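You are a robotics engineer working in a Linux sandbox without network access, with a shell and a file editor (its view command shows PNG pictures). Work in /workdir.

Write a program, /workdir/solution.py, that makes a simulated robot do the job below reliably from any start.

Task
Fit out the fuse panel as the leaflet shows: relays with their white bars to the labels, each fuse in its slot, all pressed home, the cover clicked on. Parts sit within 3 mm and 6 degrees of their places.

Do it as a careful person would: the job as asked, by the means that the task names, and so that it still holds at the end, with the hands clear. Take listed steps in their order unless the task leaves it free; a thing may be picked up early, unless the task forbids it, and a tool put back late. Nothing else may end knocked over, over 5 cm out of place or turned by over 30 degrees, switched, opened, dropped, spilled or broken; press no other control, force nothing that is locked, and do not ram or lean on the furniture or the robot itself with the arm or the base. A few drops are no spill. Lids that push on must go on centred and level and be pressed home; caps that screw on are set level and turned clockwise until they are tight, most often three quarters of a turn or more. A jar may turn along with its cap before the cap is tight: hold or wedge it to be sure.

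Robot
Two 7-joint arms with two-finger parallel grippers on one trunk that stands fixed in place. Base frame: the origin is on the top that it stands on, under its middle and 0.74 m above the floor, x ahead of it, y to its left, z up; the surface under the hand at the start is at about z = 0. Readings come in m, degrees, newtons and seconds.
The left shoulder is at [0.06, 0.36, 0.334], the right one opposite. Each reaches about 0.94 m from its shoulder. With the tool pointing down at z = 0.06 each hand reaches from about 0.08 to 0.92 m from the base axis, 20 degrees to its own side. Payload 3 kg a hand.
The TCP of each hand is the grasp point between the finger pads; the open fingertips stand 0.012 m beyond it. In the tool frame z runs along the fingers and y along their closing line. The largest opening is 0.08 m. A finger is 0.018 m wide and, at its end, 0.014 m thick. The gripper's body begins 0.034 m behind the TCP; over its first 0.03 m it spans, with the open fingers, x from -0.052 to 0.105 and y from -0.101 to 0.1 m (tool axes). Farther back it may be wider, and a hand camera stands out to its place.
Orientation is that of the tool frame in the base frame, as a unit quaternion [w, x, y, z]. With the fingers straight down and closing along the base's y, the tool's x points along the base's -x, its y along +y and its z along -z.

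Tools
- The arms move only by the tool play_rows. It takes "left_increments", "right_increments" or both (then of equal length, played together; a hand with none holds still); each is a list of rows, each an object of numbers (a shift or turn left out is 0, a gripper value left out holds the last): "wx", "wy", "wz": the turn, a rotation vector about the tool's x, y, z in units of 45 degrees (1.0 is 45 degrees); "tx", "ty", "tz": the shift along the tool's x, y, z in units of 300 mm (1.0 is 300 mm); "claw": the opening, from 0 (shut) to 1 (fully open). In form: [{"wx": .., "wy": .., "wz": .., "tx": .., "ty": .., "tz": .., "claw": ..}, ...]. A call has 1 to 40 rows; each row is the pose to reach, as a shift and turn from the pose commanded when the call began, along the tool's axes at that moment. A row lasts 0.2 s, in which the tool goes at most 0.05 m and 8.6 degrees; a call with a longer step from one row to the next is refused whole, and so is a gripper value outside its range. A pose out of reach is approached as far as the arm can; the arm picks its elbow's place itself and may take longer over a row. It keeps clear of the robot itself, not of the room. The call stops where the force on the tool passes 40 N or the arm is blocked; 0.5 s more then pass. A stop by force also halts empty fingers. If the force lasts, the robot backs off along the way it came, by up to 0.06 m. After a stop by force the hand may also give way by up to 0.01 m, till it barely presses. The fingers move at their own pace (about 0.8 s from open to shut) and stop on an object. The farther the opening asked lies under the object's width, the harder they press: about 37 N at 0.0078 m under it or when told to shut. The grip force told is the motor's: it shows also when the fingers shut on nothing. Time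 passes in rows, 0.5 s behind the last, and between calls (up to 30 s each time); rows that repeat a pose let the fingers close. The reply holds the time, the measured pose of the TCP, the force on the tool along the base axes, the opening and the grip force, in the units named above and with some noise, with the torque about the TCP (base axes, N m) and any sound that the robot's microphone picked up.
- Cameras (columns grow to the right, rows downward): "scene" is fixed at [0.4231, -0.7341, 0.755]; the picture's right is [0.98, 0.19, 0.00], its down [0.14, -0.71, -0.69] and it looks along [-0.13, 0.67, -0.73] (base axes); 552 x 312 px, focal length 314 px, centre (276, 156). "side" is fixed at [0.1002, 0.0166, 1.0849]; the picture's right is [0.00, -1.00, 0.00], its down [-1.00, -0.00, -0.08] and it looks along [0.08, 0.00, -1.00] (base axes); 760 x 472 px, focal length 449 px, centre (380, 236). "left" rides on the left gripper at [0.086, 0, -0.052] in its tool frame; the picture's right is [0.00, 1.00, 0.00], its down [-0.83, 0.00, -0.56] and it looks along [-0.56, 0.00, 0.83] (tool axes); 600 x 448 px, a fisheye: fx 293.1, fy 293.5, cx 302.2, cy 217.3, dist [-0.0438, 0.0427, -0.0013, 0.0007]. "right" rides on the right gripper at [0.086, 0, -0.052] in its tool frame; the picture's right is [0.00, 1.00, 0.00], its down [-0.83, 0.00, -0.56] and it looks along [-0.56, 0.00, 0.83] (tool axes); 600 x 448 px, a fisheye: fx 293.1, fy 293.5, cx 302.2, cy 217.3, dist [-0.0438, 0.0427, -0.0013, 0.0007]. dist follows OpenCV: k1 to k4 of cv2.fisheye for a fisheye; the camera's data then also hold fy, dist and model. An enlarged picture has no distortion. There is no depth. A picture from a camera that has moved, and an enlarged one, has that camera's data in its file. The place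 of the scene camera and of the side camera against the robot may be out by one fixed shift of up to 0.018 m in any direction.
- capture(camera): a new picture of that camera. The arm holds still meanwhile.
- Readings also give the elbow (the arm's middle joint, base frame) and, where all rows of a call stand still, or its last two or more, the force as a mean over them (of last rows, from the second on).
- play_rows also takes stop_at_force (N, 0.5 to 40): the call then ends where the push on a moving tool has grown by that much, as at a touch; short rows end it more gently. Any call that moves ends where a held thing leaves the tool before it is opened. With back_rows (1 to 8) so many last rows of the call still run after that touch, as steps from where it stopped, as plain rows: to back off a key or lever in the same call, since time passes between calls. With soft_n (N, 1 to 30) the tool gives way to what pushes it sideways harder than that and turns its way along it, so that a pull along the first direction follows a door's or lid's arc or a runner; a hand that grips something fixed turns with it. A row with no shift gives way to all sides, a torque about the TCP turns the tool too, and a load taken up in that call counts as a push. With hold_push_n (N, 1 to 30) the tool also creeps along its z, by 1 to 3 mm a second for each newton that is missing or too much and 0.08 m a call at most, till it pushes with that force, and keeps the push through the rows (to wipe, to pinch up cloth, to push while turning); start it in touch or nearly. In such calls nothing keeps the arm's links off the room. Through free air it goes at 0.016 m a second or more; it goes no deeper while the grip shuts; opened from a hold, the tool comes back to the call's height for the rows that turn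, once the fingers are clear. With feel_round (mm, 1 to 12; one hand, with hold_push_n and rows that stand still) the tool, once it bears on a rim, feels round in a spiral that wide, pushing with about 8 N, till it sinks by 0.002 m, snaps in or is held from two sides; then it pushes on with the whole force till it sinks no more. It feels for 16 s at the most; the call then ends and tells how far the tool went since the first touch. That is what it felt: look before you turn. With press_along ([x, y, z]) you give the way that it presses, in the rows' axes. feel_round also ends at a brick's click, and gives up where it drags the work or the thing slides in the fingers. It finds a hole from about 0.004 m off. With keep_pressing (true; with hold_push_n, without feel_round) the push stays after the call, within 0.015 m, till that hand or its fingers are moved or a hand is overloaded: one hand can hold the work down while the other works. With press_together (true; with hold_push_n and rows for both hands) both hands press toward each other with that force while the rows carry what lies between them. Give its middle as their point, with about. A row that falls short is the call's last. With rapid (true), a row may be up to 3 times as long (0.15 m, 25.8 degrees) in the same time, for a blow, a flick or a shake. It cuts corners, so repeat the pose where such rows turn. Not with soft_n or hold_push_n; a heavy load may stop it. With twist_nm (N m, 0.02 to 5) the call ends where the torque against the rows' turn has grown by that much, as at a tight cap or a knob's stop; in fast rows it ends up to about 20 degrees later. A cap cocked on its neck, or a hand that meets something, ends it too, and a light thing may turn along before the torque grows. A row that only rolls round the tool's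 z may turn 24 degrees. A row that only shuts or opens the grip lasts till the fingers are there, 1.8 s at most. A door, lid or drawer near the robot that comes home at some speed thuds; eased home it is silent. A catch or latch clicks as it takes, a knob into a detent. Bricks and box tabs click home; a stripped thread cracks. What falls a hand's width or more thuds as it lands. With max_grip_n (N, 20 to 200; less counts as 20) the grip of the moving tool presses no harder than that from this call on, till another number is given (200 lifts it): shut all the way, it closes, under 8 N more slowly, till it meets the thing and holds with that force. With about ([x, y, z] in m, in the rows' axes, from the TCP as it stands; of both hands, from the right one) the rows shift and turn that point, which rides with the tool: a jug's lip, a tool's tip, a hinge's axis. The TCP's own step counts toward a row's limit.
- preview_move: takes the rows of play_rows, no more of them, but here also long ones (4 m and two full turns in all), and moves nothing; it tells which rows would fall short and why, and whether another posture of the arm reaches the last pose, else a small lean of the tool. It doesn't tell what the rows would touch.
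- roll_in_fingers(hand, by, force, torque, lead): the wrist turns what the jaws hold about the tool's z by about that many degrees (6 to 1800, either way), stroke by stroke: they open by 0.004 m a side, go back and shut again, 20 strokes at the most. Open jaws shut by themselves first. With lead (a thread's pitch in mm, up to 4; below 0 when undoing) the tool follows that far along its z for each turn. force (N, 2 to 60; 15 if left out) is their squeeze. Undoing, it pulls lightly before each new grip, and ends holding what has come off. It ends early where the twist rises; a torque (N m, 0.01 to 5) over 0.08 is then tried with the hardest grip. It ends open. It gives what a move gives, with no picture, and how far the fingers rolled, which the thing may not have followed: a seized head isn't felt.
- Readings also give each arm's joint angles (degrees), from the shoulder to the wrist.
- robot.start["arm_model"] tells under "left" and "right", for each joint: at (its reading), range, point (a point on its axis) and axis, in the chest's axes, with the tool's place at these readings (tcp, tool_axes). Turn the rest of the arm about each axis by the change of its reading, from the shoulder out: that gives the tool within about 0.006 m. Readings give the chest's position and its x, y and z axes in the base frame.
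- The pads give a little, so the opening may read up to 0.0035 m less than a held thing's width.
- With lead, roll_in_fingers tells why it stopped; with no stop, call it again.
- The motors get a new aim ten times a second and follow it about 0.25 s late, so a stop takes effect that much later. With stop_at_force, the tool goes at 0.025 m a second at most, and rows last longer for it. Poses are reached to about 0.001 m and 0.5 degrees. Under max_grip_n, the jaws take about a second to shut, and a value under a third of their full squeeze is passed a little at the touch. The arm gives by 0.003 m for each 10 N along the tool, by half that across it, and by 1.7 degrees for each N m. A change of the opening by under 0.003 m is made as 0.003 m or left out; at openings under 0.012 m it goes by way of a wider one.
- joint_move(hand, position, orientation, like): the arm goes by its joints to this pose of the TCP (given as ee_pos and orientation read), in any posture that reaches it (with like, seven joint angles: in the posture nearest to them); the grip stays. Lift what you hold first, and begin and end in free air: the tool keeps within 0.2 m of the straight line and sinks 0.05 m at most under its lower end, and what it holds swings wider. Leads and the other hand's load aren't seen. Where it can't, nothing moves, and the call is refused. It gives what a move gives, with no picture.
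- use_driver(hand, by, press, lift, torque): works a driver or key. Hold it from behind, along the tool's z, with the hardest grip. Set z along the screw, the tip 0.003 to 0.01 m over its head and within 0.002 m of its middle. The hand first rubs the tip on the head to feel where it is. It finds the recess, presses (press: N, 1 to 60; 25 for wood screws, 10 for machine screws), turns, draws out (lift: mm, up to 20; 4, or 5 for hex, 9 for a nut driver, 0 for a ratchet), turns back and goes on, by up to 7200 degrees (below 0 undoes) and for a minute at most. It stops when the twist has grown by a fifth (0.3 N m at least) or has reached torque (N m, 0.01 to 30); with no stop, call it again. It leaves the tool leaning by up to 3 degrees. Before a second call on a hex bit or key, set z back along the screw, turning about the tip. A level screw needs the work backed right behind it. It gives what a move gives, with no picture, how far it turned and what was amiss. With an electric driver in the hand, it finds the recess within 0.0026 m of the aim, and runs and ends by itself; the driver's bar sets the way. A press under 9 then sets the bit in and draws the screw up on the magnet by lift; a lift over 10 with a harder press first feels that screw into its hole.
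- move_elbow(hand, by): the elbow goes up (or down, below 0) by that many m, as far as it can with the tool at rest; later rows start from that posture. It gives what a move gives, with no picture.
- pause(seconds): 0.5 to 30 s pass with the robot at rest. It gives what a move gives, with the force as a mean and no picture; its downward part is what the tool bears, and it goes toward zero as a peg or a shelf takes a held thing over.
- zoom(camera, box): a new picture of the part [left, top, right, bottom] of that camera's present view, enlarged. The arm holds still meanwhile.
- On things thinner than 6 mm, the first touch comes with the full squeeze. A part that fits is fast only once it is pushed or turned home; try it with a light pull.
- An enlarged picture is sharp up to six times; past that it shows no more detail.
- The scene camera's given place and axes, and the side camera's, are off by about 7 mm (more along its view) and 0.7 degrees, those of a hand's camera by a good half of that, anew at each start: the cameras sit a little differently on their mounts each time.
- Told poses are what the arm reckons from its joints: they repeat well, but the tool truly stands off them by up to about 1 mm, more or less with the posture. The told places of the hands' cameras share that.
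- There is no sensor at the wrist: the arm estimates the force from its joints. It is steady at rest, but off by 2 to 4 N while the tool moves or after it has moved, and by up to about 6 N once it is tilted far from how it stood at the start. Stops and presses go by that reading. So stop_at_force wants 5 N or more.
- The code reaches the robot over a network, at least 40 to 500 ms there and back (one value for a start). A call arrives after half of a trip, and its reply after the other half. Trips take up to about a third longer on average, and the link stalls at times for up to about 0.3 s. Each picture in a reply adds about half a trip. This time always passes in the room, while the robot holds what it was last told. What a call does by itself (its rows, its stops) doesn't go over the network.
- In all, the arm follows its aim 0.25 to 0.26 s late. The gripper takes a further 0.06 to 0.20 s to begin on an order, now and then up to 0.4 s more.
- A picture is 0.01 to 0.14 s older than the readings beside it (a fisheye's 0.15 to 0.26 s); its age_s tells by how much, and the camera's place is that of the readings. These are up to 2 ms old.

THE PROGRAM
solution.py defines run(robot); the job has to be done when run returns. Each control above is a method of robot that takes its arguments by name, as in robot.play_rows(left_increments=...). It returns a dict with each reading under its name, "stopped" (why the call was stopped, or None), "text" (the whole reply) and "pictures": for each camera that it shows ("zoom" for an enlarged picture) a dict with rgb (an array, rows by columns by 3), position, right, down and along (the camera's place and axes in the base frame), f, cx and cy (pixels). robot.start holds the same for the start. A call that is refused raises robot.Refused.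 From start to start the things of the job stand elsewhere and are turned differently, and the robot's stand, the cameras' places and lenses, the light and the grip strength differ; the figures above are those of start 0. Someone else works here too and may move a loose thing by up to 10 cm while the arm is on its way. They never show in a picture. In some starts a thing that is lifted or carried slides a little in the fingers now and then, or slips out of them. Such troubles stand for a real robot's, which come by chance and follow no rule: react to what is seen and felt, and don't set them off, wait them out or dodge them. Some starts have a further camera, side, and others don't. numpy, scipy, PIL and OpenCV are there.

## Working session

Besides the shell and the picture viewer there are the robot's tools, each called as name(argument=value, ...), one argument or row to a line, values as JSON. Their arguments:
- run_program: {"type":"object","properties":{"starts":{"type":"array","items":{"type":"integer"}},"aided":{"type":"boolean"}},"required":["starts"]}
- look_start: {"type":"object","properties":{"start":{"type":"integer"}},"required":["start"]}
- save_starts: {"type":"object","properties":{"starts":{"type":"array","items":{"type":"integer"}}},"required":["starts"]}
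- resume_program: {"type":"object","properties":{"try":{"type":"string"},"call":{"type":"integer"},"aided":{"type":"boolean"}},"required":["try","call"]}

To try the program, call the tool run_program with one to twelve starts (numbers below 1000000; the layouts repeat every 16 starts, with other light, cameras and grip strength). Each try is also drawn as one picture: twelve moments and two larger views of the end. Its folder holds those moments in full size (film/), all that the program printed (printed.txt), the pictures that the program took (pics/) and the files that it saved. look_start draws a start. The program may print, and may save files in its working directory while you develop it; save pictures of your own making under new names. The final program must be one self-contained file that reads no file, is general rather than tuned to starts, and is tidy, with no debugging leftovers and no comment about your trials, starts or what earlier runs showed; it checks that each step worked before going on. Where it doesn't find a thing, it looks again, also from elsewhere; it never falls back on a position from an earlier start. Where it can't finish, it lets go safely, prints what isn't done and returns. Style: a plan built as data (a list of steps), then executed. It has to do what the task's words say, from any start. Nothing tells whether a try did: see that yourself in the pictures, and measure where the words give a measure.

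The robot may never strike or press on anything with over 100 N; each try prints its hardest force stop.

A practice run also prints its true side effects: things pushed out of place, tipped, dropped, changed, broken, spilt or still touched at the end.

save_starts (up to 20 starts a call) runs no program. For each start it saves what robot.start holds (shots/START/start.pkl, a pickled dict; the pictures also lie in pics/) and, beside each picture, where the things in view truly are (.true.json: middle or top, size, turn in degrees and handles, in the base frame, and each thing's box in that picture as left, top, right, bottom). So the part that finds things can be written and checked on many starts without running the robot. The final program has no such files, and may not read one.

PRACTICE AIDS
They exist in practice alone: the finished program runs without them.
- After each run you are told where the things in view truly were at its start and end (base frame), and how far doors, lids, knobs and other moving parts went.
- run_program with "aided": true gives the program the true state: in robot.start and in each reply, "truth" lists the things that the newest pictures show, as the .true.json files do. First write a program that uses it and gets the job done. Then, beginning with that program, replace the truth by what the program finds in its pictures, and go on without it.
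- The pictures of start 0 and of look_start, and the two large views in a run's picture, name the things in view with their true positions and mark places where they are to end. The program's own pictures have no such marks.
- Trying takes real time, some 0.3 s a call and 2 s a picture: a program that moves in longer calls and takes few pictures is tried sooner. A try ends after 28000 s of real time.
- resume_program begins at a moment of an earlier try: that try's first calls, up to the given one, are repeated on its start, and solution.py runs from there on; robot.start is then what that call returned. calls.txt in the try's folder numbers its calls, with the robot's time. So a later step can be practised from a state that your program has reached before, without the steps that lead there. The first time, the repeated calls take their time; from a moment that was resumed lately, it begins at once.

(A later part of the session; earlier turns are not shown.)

View /workdir/v/side0.png

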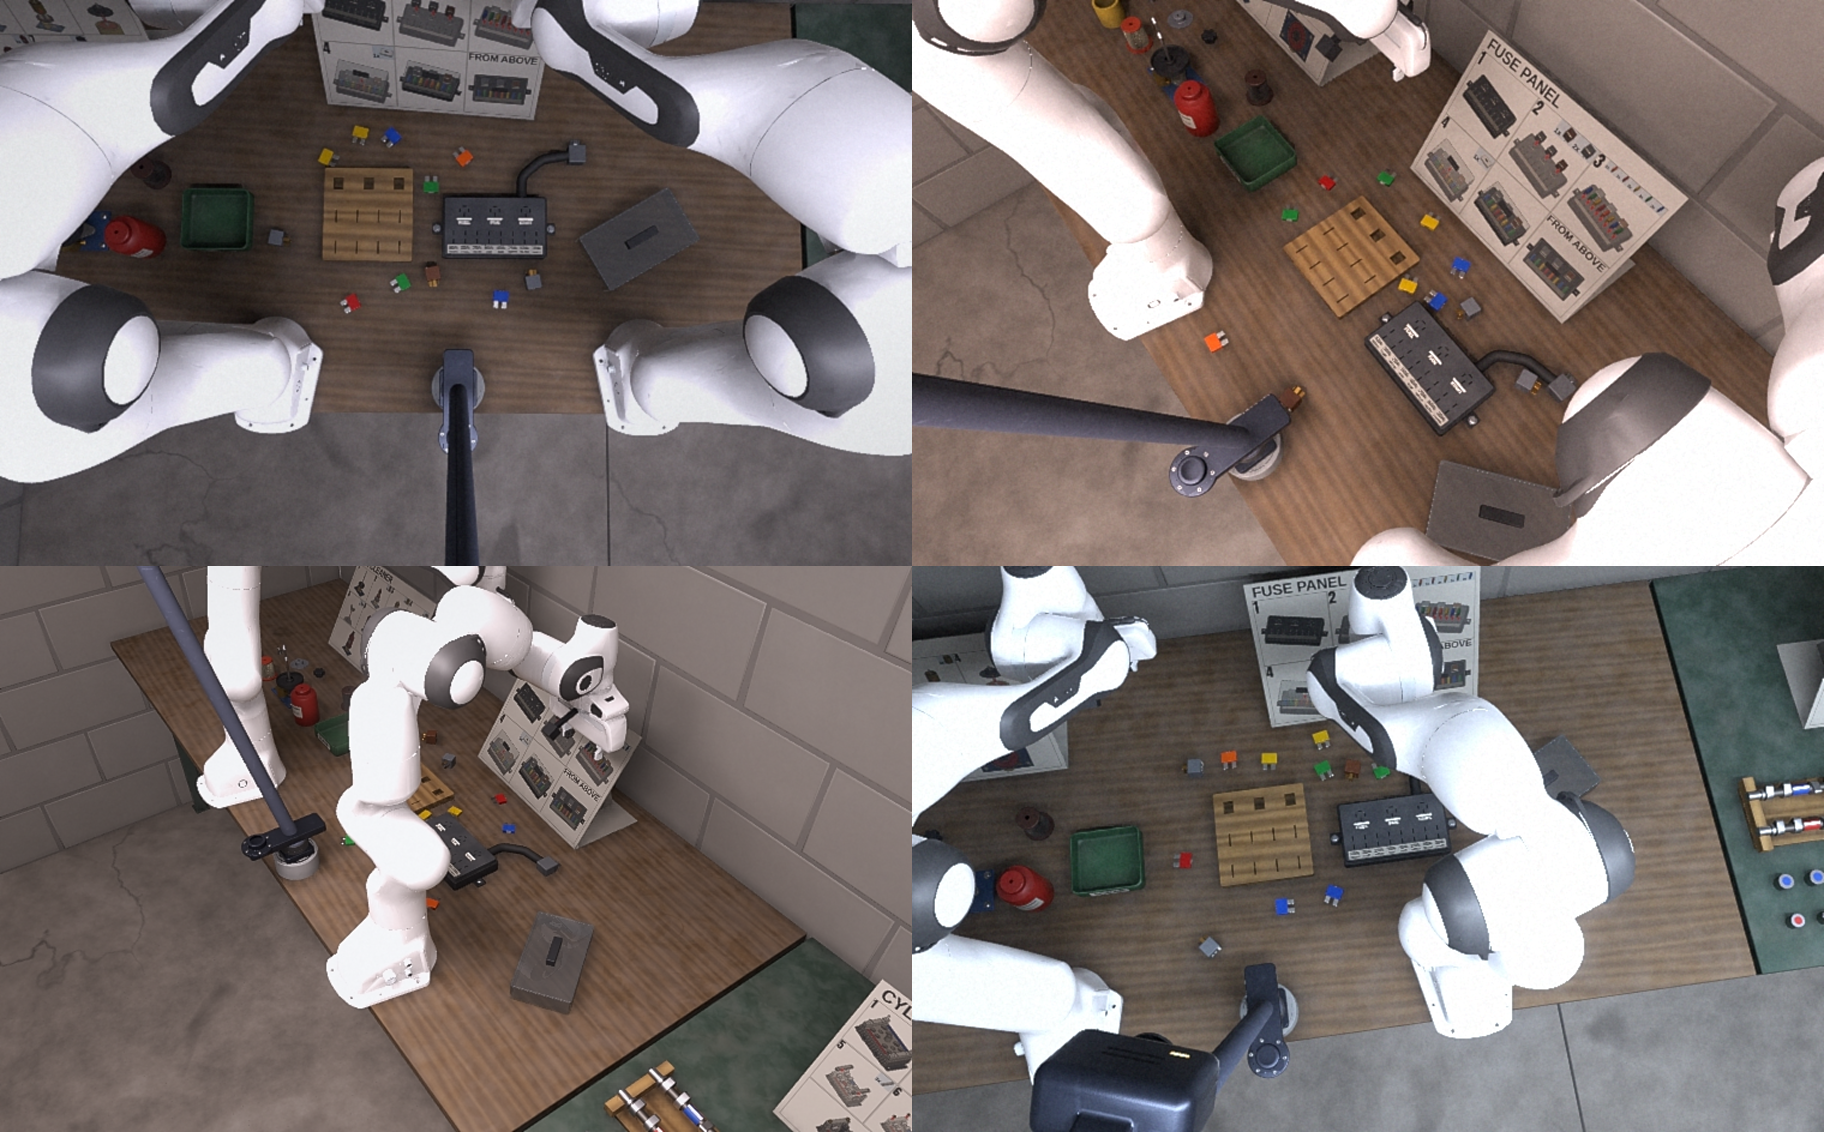

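View /workdir/v/side1.png

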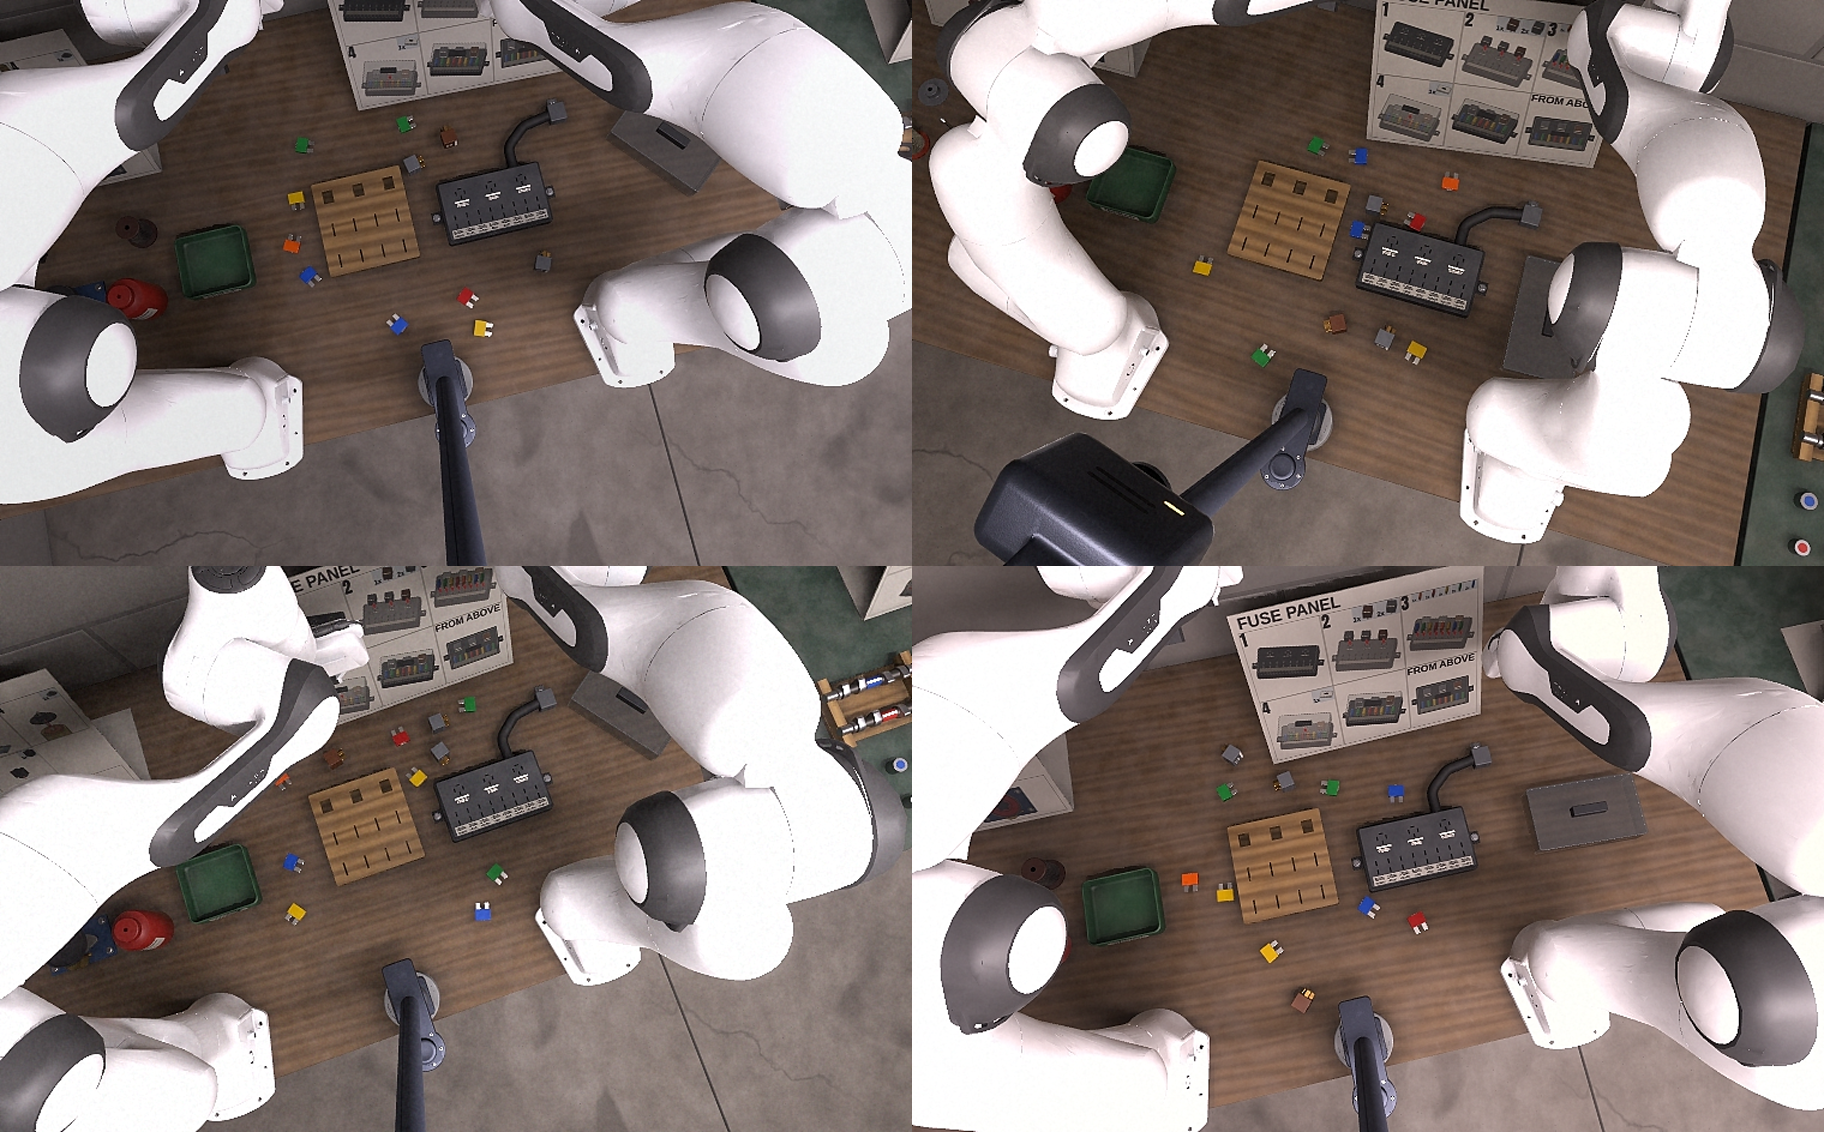

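View /workdir/v/side2.png

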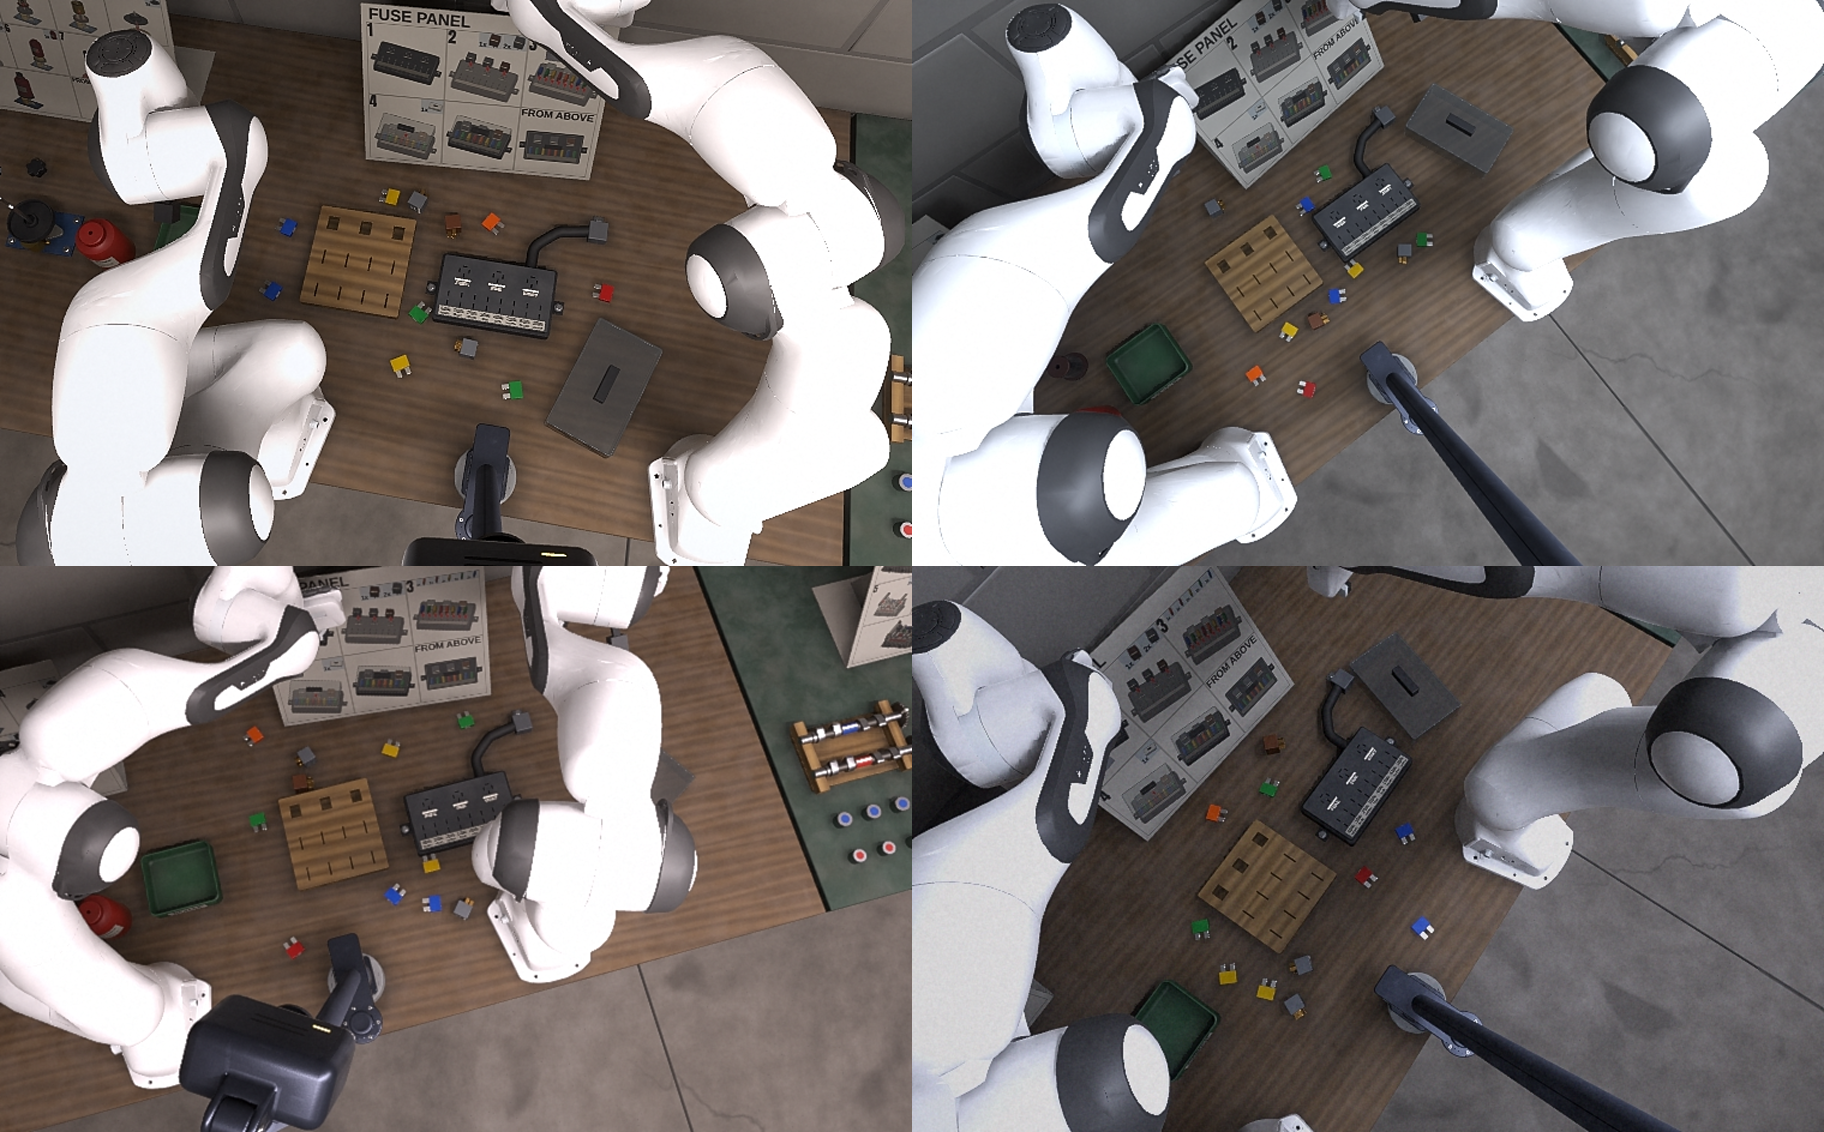

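View /workdir/v/side3.png

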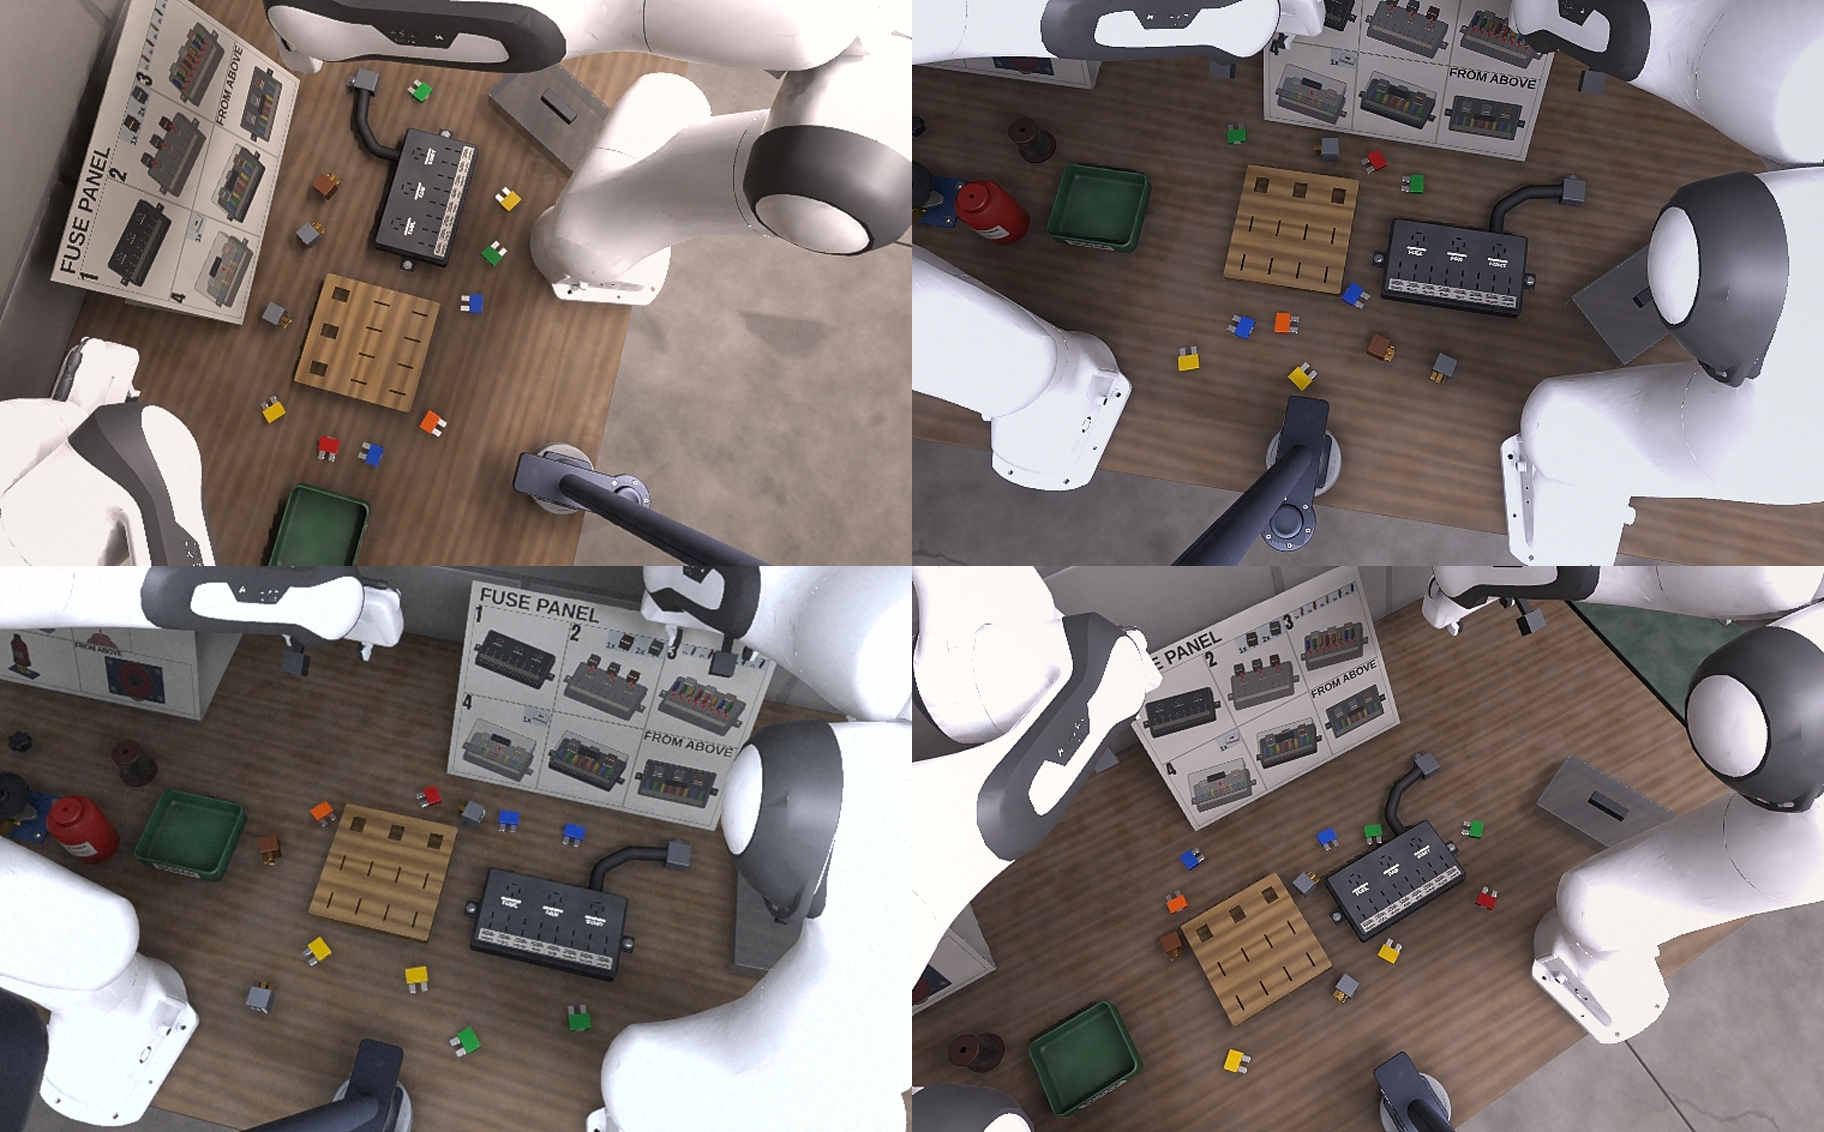

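```bash
cd /workdir; cat shots/2/pics/000_side.true.json; echo; cat shots/2/pics/000_scene.true.json
```

```text
{"time_s": 0.0, "things": [{"name": "blue fuse", "centre": [0.342, 0.209, 0.004], "size": [0.009, 0.029, 0.034], "yaw": -171.0, "tilt": 90, "foot_top_z": [0.0, 0.009]}, {"name": "green fuse", "centre": [0.148, -0.139, 0.004], "size": [0.009, 0.029, 0.034], "yaw": -132.0, "tilt": 90, "foot_top_z": [0.0, 0.009]}, {"name": "yellow fuse", "centre": [0.331, -0.03, 0.004], "size": [0.009, 0.029, 0.034], "yaw": 105.0, "tilt": 90, "foot_top_z": [0.0, 0.009], "box": [348, 204, 363, 213]}, {"name": "red fuse", "centre": [0.514, -0.077, 0.004], "size": [0.009, 0.029, 0.034], "yaw": -14.0, "tilt": 90, "foot_top_z": [0.0, 0.009], "box": [409, 190, 422, 199]}, {"name": "orange fuse", "centre": [0.189, -0.275, 0.004], "size": [0.009, 0.029, 0.034], "yaw": 33.0, "tilt": 90, "foot_top_z": [0.0, 0.009], "box": [355, 275, 367, 287]}, {"name": "yellow fuse", "centre": [0.393, -0.056, 0.004], "size": [0.009, 0.029, 0.034], "yaw": -162.0, "tilt": 90, "foot_top_z": [0.0, 0.009], "box": [373, 200, 385, 210]}, {"name": "blue fuse", "centre": [0.474, -0.174, 0.004], "size": [0.009, 0.029, 0.034], "yaw": 48.0, "tilt": 90, "foot_top_z": [0.0, 0.009], "box": [419, 214, 429, 223]}, {"name": "green fuse", "centre": [0.131, 0.004, 0.004], "size": [0.009, 0.029, 0.034], "yaw": 150.0, "tilt": 90, "foot_top_z": [0.0, 0.009], "box": [284, 224, 296, 233]}, {"name": "grey relay", "centre": [0.155, -0.206, 0.014], "size": [0.028, 0.028, 0.037], "yaw": -82.0, "tilt": 90, "foot_top_z": [0.0, 0.028]}, {"name": "grey relay", "centre": [0.489, 0.113, 0.014], "size": [0.028, 0.028, 0.037], "yaw": -151.0, "tilt": 90, "foot_top_z": [0.0, 0.028], "box": [368, 156, 380, 169]}, {"name": "brown relay", "centre":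 [0.511, 0.235, 0.014], "size": [0.028, 0.028, 0.037], "yaw": 136.0, "tilt": 90, "foot_top_z": [0.0, 0.028], "box": [352, 137, 365, 149]}, {"name": "clear fuse panel cover", "centre": [0.295, -0.557, 0.03], "size": [0.204, 0.12, 0.059], "yaw": 36.0, "tilt": 0, "foot_top_z": [0.0, 0.059], "box": [425, 288, 495, 374]}, {"name": "fuse panel leaflet", "centre": [0.66, -0.116, 0.133], "size": [0.42, 0.193, 0.265], "yaw": -93.0, "tilt": 0, "foot_top_z": [0.0, 0.265], "box": [398, 94, 535, 237]}]}
{"time_s": 0.0, "things": [{"name": "blue fuse", "centre": [0.342, 0.209, 0.004], "size": [0.009, 0.029, 0.034], "yaw": -171.0, "tilt": 90, "foot_top_z": [0.0, 0.009], "box": [252, 100, 261, 105]}, {"name": "green fuse", "centre": [0.148, -0.139, 0.004], "size": [0.009, 0.029, 0.034], "yaw": -132.0, "tilt": 90, "foot_top_z": [0.0, 0.009], "box": [211, 156, 223, 165]}, {"name": "yellow fuse", "centre": [0.331, -0.03, 0.004], "size": [0.009, 0.029, 0.034], "yaw": 105.0, "tilt": 90, "foot_top_z": [0.0, 0.009], "box": [259, 131, 269, 136]}, {"name": "red fuse", "centre": [0.514, -0.077, 0.004], "size": [0.009, 0.029, 0.034], "yaw": -14.0, "tilt": 90, "foot_top_z": [0.0, 0.009], "box": [311, 133, 321, 139]}, {"name": "orange fuse", "centre": [0.189, -0.275, 0.004], "size": [0.009, 0.029, 0.034], "yaw": 33.0, "tilt": 90, "foot_top_z": [0.0, 0.009], "box": [226, 182, 240, 193]}, {"name": "yellow fuse", "centre": [0.393, -0.056, 0.004], "size": [0.009, 0.029, 0.034], "yaw": -162.0, "tilt": 90, "foot_top_z": [0.0, 0.009], "box": [278, 133, 288, 140]}, {"name": "blue fuse", "centre": [0.474, -0.174, 0.004], "size": [0.009, 0.029, 0.034], "yaw": 48.0, "tilt": 90, "foot_top_z": [0.0, 0.009], "box": [308, 150, 319, 159]}, {"name": "green fuse", "centre": [0.131, 0.004, 0.004], "size": [0.009, 0.029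, 0.034], "yaw": 150.0, "tilt": 90, "foot_top_z": [0.0, 0.009], "box": [203, 134, 215, 141]}, {"name": "grey relay", "centre": [0.155, -0.206, 0.014], "size": [0.028, 0.028, 0.037], "yaw": -82.0, "tilt": 90, "foot_top_z": [0.0, 0.028], "box": [214, 164, 225, 177]}, {"name": "grey relay", "centre": [0.489, 0.113, 0.014], "size": [0.028, 0.028, 0.037], "yaw": -151.0, "tilt": 90, "foot_top_z": [0.0, 0.028], "box": [291, 103, 302, 113]}, {"name": "brown relay", "centre": [0.511, 0.235, 0.014], "size": [0.028, 0.028, 0.037], "yaw": 136.0, "tilt": 90, "foot_top_z": [0.0, 0.028], "box": [289, 89, 299, 99]}, {"name": "clear fuse panel cover", "centre": [0.295, -0.557, 0.03], "size": [0.204, 0.12, 0.059], "yaw": 36.0, "tilt": 0, "foot_top_z": [0.0, 0.059], "box": [243, 214, 336, 309]}, {"name": "fuse panel leaflet", "centre": [0.66, -0.116, 0.133], "size": [0.42, 0.193, 0.265], "yaw": -93.0, "tilt": 0, "foot_top_z": [0.0, 0.265], "box": [317, 59, 422, 180]}]}
```

```bash
cd /workdir; cat > solution.py <<'EOF'
import numpy as np, pickle
from scipy.spatial.transform import Rotation as Rot
def quat(R):
    q=Rot.from_matrix(R).as_quat(); return [float(q[3]),float(q[0]),float(q[1]),float(q[2])]
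def down(yaw,tilt=0):
    R0=np.array([[-1,0,0],[0,1,0],[0,0,-1.]])
    return Rot.from_euler('z',yaw,degrees=True).as_matrix()@R0@Rot.from_euler('y',tilt,degrees=True).as_matrix()
def run(robot):
    print(dir(robot))
    out=[]
    def z(cam,box):
        r=robot.zoom(camera=cam,box=box); out.append(r); return r
    r=z('side',[250,0,460,110]); print(r['text']); print({k:v for k,v in r['pictures']['zoom'].items() if k!='rgb'}, r['pictures']['zoom']['rgb'].shape)
    r=robot.joint_move(hand='left',position=[0.35,0.40,0.35],orientation=quat(down(0))); print(r['text'])
    r=robot.joint_move(hand='right',position=[0.42,0.05,0.30],orientation=quat(down(0,-15))); print(r['text'])
    r=robot.capture(camera='right'); out.append(r); print(r['text'])
    r=z('right',[200,80,400,280]);print(r['text']); print({k:v for k,v in r['pictures']['zoom'].items() if k!='rgb'}, r['pictures']['zoom']['rgb'].shape)
    r=robot.joint_move(hand='right',position=[0.30,-0.07,0.14],orientation=quat(down(0,0))); print(r['text'])
    r=robot.capture(camera='right'); out.append(r)
    r=z('right',[150,0,450,224])
    r=robot.play_rows(right_increments=[{'tz':-0.05}]); print(r['text']); print(r.keys(), r['pictures'].keys())
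    r=robot.preview_move(right_increments=[{'tz':-0.05},{'wy':2.0}]); print(r)
    pickle.dump(out,open('out.pkl','wb'))
EOF
```

```text
(no output)
```

run_program(
  starts=[0],
  aided=true,
)

```text
start 0: the program ran to its end; ended at 10 s after 10 calls; force stops 0; side effects: none; picture: runs/002_start0/film.png
truly, at the start (base frame, m): blue fuse middle [0.168, -0.083, 0.004], turned 174.0 degrees; green fuse middle [0.199, 0.115, 0.004], turned 119.0 degrees; yellow fuse middle [0.499, 0.202, 0.004], turned -14.0 degrees; red fuse middle [0.158, 0.213, 0.004], turned -62.0 degrees; orange fuse middle [0.458, -0.006, 0.004], turned 40.0 degrees; yellow fuse middle [0.451, 0.263, 0.004], turned -114.0 degrees; blue fuse middle [0.495, 0.139, 0.004], turned 134.0 degrees; green fuse middle [0.4, 0.056, 0.004], turned 0.0 degrees; grey relay middle [0.285, 0.352, 0.014], turned -101.0 degrees; grey relay middle [0.208, -0.145, 0.014], turned 11.0 degrees; brown relay middle [0.212, 0.049, 0.014], turned -169.0 degrees; clear fuse panel cover middle [0.287, -0.35, 0.03], turned 120.0 degrees; fuse panel leaflet middle [0.646, 0.052, 0.133], turned -94.0 degrees; wooden fuse holder middle [0.335, 0.18, 0.009], turned -90.0 degrees; green scrap tray middle [0.32, 0.475, 0.018], turned -90.0 degrees
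truly, at the end (base frame, m): blue fuse middle [0.168, -0.083, 0.004], turned 174.0 degrees; green fuse middle [0.199, 0.115, 0.004], turned 119.0 degrees; yellow fuse middle [0.499, 0.202, 0.004], turned -14.0 degrees; red fuse middle [0.158, 0.213, 0.004], turned -62.0 degrees; orange fuse middle [0.458, -0.006, 0.004], turned 40.0 degrees; yellow fuse middle [0.451, 0.263, 0.004], turned -114.0 degrees; blue fuse middle [0.495, 0.139, 0.004], turned 134.0 degrees; green fuse middle [0.4, 0.056, 0.004], turned 0.0 degrees; grey relay middle [0.285, 0.352, 0.014], turned -101.0 degrees; grey relay middle [0.208, -0.145, 0.014], turned 11.0 degrees; brown relay middle [0.212, 0.049, 0.014], turned -169.0 degrees; clear fuse panel cover middle [0.287, -0.35, 0.03], turned 120.0 degrees; wooden fuse holder middle [0.335, 0.18, 0.009], turned -90.0 degrees; green scrap tray middle [0.32, 0.475, 0.018], turned -90.0 degrees; fuse panel leaflet middle [0.646, 0.052, 0.133], turned -94.0 degrees; red filter cover middle [0.28, 0.62, 0.052], turned -90.0 degrees
rn about the tool's z of", 'chest position', 'chest axes', 'truth', 'pictures']) dict_keys([])
{'stopped': None, 'text': 'every row is in reach', 'every row is in reach': '', 'truth': [{'name': 'blue fuse', 'centre': [0.168, -0.083, 0.004], 'size': [0.009, 0.029, 0.034], 'yaw': 174.0, 'tilt': 90, 'foot_top_z': [0.0, 0.009]}, {'name': 'green fuse', 'centre': [0.199, 0.115, 0.004], 'size': [0.009, 0.029, 0.034], 'yaw': 119.0, 'tilt': 90, 'foot_top_z': [0.0, 0.009]}, {'name': 'yellow fuse', 'centre': [0.499, 0.202, 0.004], 'size': [0.009, 0.029, 0.034], 'yaw': -14.0, 'tilt': 90, 'foot_top_z': [0.0, 0.009]}, {'name': 'red fuse', 'centre': [0.158, 0.213, 0.004], 'size': [0.009, 0.029, 0.034], 'yaw': -62.0, 'tilt': 90, 'foot_top_z':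 [0.0, 0.009]}, {'name': 'orange fuse', 'centre': [0.458, -0.006, 0.004], 'size': [0.009, 0.029, 0.034], 'yaw': 40.0, 'tilt': 90, 'foot_top_z': [0.0, 0.009]}, {'name': 'yellow fuse', 'centre': [0.451, 0.263, 0.004], 'size': [0.009, 0.029, 0.034], 'yaw': -114.0, 'tilt': 90, 'foot_top_z': [0.0, 0.009]}, {'name': 'blue fuse', 'centre': [0.495, 0.139, 0.004], 'size': [0.009, 0.029, 0.034], 'yaw': 134.0, 'tilt': 90, 'foot_top_z': [0.0, 0.009]}, {'name': 'green fuse', 'centre': [0.4, 0.056, 0.004], 'size': [0.009, 0.029, 0.034], 'yaw': 0.0, 'tilt': 90, 'foot_top_z': [0.0, 0.009]}, {'name': 'grey relay', 'centre': [0.285, 0.352, 0.014], 'size': [0.028, 0.028, 0.037], 'yaw': -101.0, 'tilt': 90, 'foot_top_z': [0.0, 0.028]}, {'name': 'grey relay', 'centre': [0.208, -0.145, 0.014], 'size': [0.028, 0.028, 0.037], 'yaw': 11.0, 'tilt': 90, 'foot_top_z': [0.0, 0.028]}, {'name': 'brown relay', 'centre': [0.212, 0.049, 0.014], 'size': [0.028, 0.028, 0.037], 'yaw': -169.0, 'tilt': 90, 'foot_top_z': [0.0, 0.028]}, {'name': 'clear fuse panel cover', 'centre': [0.287, -0.35, 0.03], 'size': [0.204, 0.12, 0.059], 'yaw': 120.0, 'tilt': 0, 'foot_top_z': [0.0, 0.059]}, {'name': 'wooden fuse holder', 'centre': [0.335, 0.18, 0.009], 'size': [0.176, 0.186, 0.018], 'yaw': -90.0, 'tilt': 0, 'foot_top_z': [0.0, 0.018]}, {'name': 'green scrap tray', 'centre': [0.32, 0.475, 0.018], 'size': [0.13, 0.12, 0.035], 'yaw': -90.0, 'tilt': 0, 'foot_top_z': [0.0, 0.035]}, {'name': 'fuse panel leaflet', 'centre': [0.646, 0.052, 0.133], 'size': [0.42, 0.193, 0.265], 'yaw': -94.0, 'tilt': 0, 'foot_top_z': [0.0, 0.265]}, {'name': 'red filter cover', 'centre': [0.28, 0.62, 0.052], 'size': [0.072, 0.072, 0.104], 'yaw': -90.0, 'tilt': 0, 'foot_top_z': [0.0, 0.104]}], 'pictures': {}}
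```

```bash
cd /workdir; ls -R runs/002_start0; cat runs/002_start0/calls.txt; cut -c1-400 runs/002_start0/printed.txt | head -150
```

```text
runs/002_start0:
calls.txt
film
film.png
out.pkl
pics
printed.txt
solution.py

runs/002_start0/film:
00_0s.png
01_0s.png
02_0s.png
03_5s.png
04_5s.png
05_5s.png
06_5s.png
07_5s.png
08_5s.png
09_10s.png
10_10s.png
11_10s.png

runs/002_start0/pics:
000_left.json
000_left.png
000_right.json
000_right.png
000_scene.json
000_scene.png
000_side.json
000_side.png
001_zoom.json
001_zoom.png
004_right.json
004_right.png
005_zoom.json
005_zoom.png
008_right.json
008_right.png
009_zoom.json
009_zoom.png
1 0.2 s zoom
2 2.5 s joint_move
3 4.5 s joint_move
4 4.8 s capture
5 5.3 s zoom
6 7.3 s joint_move
7 7.6 s capture
8 8.1 s zoom
9 9.2 s play_rows
10 9.5 s preview_move
['Refused', '__class__', '__delattr__', '__dict__', '__dir__', '__doc__', '__eq__', '__firstlineno__', '__format__', '__ge__', '__getattr__', '__getattribute__', '__getstate__', '__gt__', '__hash__', '__init__', '__init_subclass__', '__le__', '__lt__', '__module__', '__ne__', '__new__', '__reduce__', '__reduce_ex__', '__repr__', '__setattr__', '__sizeof__', '__static_attributes__', '__str__', '__s
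3.62 times; it has an f, cx and cy of its own
{'position': array([0.1002, 0.0166, 1.0849]), 'right': array([ 0.0043, -1.    ,  0.    ]), 'down': array([-0.9968, -0.0042, -0.0804]), 'along': array([ 8.040e-02,  3.000e-04, -9.968e-01]), 'f': 1626.5, 'cx': 470.5, 'cy': 854.1, 'age_s': 0.12} (472, 760, 3)
t: 2.5
left_ee_pos: [0.3494, 0.3999, 0.3502]
left_orientation: [0.001, 0.0, 1.0, 0.0]
left_ft_force: [-1.8, -0.1, -1.2]
left_moment: [0.05, -0.2, -0.03]
left_opening: 0.0801
left_grip_force: 0.1
left_joint angles: [-11.0, -49.4, 2.7, 158.1, 2.3, 71.2, -10.0]
left_elbow: [-0.1221, 0.3199, 0.6021]
right_ee_pos: [0.5535, -0.1686, 0.304]
right_orientation: [0.002, 0.0, 1.0, 0.001]
right_ft_force: [-0.1, -0.1, -0.1]
right_moment: [0.02, -0.02, 0.0]
right_opening: 0.0801
right_grip_force: 0.1
right_joint angles: [15.4, -1.5, 5.8, 124.7, 0.2, 56.6, 21.0]
right_elbow: [0.129, -0.3319, 0.652]
chest position: [-0.0001, 0.0001, 0.3342]
chest axes: [[1.0, 0.0002, 0.0], [-0.0002, 1.0, 0.0], [0.0, 0.0, 1.0]]
t: 4.5
left_ee_pos: [0.3498, 0.3997, 0.3501]
left_orientation: [0.0, 0.0, 1.0, 0.0]
left_ft_force: [-1.4, -0.2, -0.8]
left_moment: [0.07, -0.19, -0.03]
left_opening: 0.0801
left_grip_force: 0.1
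left_joint angles: [-11.0, -49.3, 2.8, 158.0, 2.2, 71.2, -9.9]
left_elbow: [-0.1219, 0.321, 0.6028]
right_ee_pos: [0.4196, 0.0504, 0.2995]
right_orientation: [0.131, 0.0, 0.991, -0.004]
right_ft_force: [2.1, 0.8, 2.2]
right_moment: [-0.06, 0.13, -0.04]
right_opening: 0.0801
right_grip_force: 0.0
right_joint angles: [29.0, -2.4, 22.2, 129.1, -15.7, 45.0, 61.7]
right_elbow: [0.1001, -0.3019, 0.6529]
chest position: [-0.0, 0.0001, 0.3342]
chest axes: [[1.0, 0.0, 0.0], [0.0, 1.0, 0.0], [0.0, 0.0, 1.0]]
taken
2.62 times; it has an f, cx and cy of its own
{'position': array([0.3227, 0.051 , 0.3278]), 'right': array([0.0042, 1.    , 0.001 ]), 'down': array([ 0.6519, -0.0035,  0.7583]), 'along': array([ 0.7583, -0.0025, -0.652 ]), 'f': 769.2, 'cx': 307.0, 'cy': 418.4, 'age_s': 0.17} (600, 600, 3)
t: 7.3
left_ee_pos: [0.3499, 0.3995, 0.3501]
left_orientation: [0.0, 0.0, 1.0, 0.0]
left_ft_force: [-1.3, -0.2, -0.9]
left_moment: [0.06, -0.18, -0.04]
left_opening: 0.0801
left_grip_force: 0.1
left_joint angles: [-11.0, -49.2, 2.8, 158.0, 2.2, 71.2, -9.9]
left_elbow: [-0.1209, 0.321, 0.6029]
right_ee_pos: [0.2996, -0.0699, 0.14]
right_orientation: [0.001, -0.001, 1.0, 0.001]
right_ft_force: [1.0, 1.5, 0.7]
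right_moment: [-0.17, 0.06, 0.09]
right_opening: 0.0801
right_grip_force: 0.0
right_joint angles: [36.9, -6.5, 14.4, 160.7, 3.9, 25.6, 47.6]
right_elbow: [0.082, -0.3181, 0.6571]
chest position: [-0.0, 0.0001, 0.3342]
chest axes: [[1.0, -0.0001, 0.0], [0.0001, 1.0, 0.0], [0.0, 0.0, 1.0]]
t: 9.2
left_ee_pos: [0.3499, 0.3997, 0.3501]
left_orientation: [0.0, 0.0, 1.0, 0.0]
left_ft_force: [-1.4, -0.1, -0.6]
left_moment: [0.06, -0.18, 0.0]
left_opening: 0.0801
left_grip_force: 0.1
left_joint angles: [-11.0, -49.2, 2.8, 158.0, 2.2, 71.2, -9.9]
left_elbow: [-0.1209, 0.321, 0.6029]
right_ee_pos: [0.2999, -0.0699, 0.1543]
right_orientation: [0.0, -0.001, 1.0, 0.0]
right_ft_force: [1.3, 0.2, -0.3]
right_moment: [-0.04, 0.08, -0.19]
right_opening: 0.0801
right_grip_force: 0.1
right_joint angles: [37.2, -9.3, 14.3, 160.4, 4.8, 28.7, 47.0]
right_elbow: [0.07, -0.3271, 0.6589]
right joints allow a turn about the tool's z of: [110.0, -260.0]
chest position: [-0.0, 0.0001, 0.3342]
chest axes: [[1.0, 0.0, 0.0], [0.0, 1.0, 0.0], [0.0, 0.0, 1.0]]
dict_keys(['stopped', 'text', 't', 'left_ee_pos', 'left_orientation', 'left_ft_force', 'left_moment', 'left_opening', 'left_grip_force', 'left_joint angles', 'left_elbow', 'right_ee_pos', 'right_orientation', 'right_ft_force', 'right_moment', 'right_opening', 'right_grip_force', 'right_joint angles', 'right_elbow', "right joints allow a turn about the tool's z of", 'chest position', 'chest axes', 
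{'stopped': None, 'text': 'every row is in reach', 'every row is in reach': '', 'truth': [{'name': 'blue fuse', 'centre': [0.168, -0.083, 0.004], 'size': [0.009, 0.029, 0.034], 'yaw': 174.0, 'tilt': 90, 'foot_top_z': [0.0, 0.009]}, {'name': 'green fuse', 'centre': [0.199, 0.115, 0.004], 'size': [0.009, 0.029, 0.034], 'yaw': 119.0, 'tilt': 90, 'foot_top_z': [0.0, 0.009]}, {'name': 'yellow fuse', 'c
```

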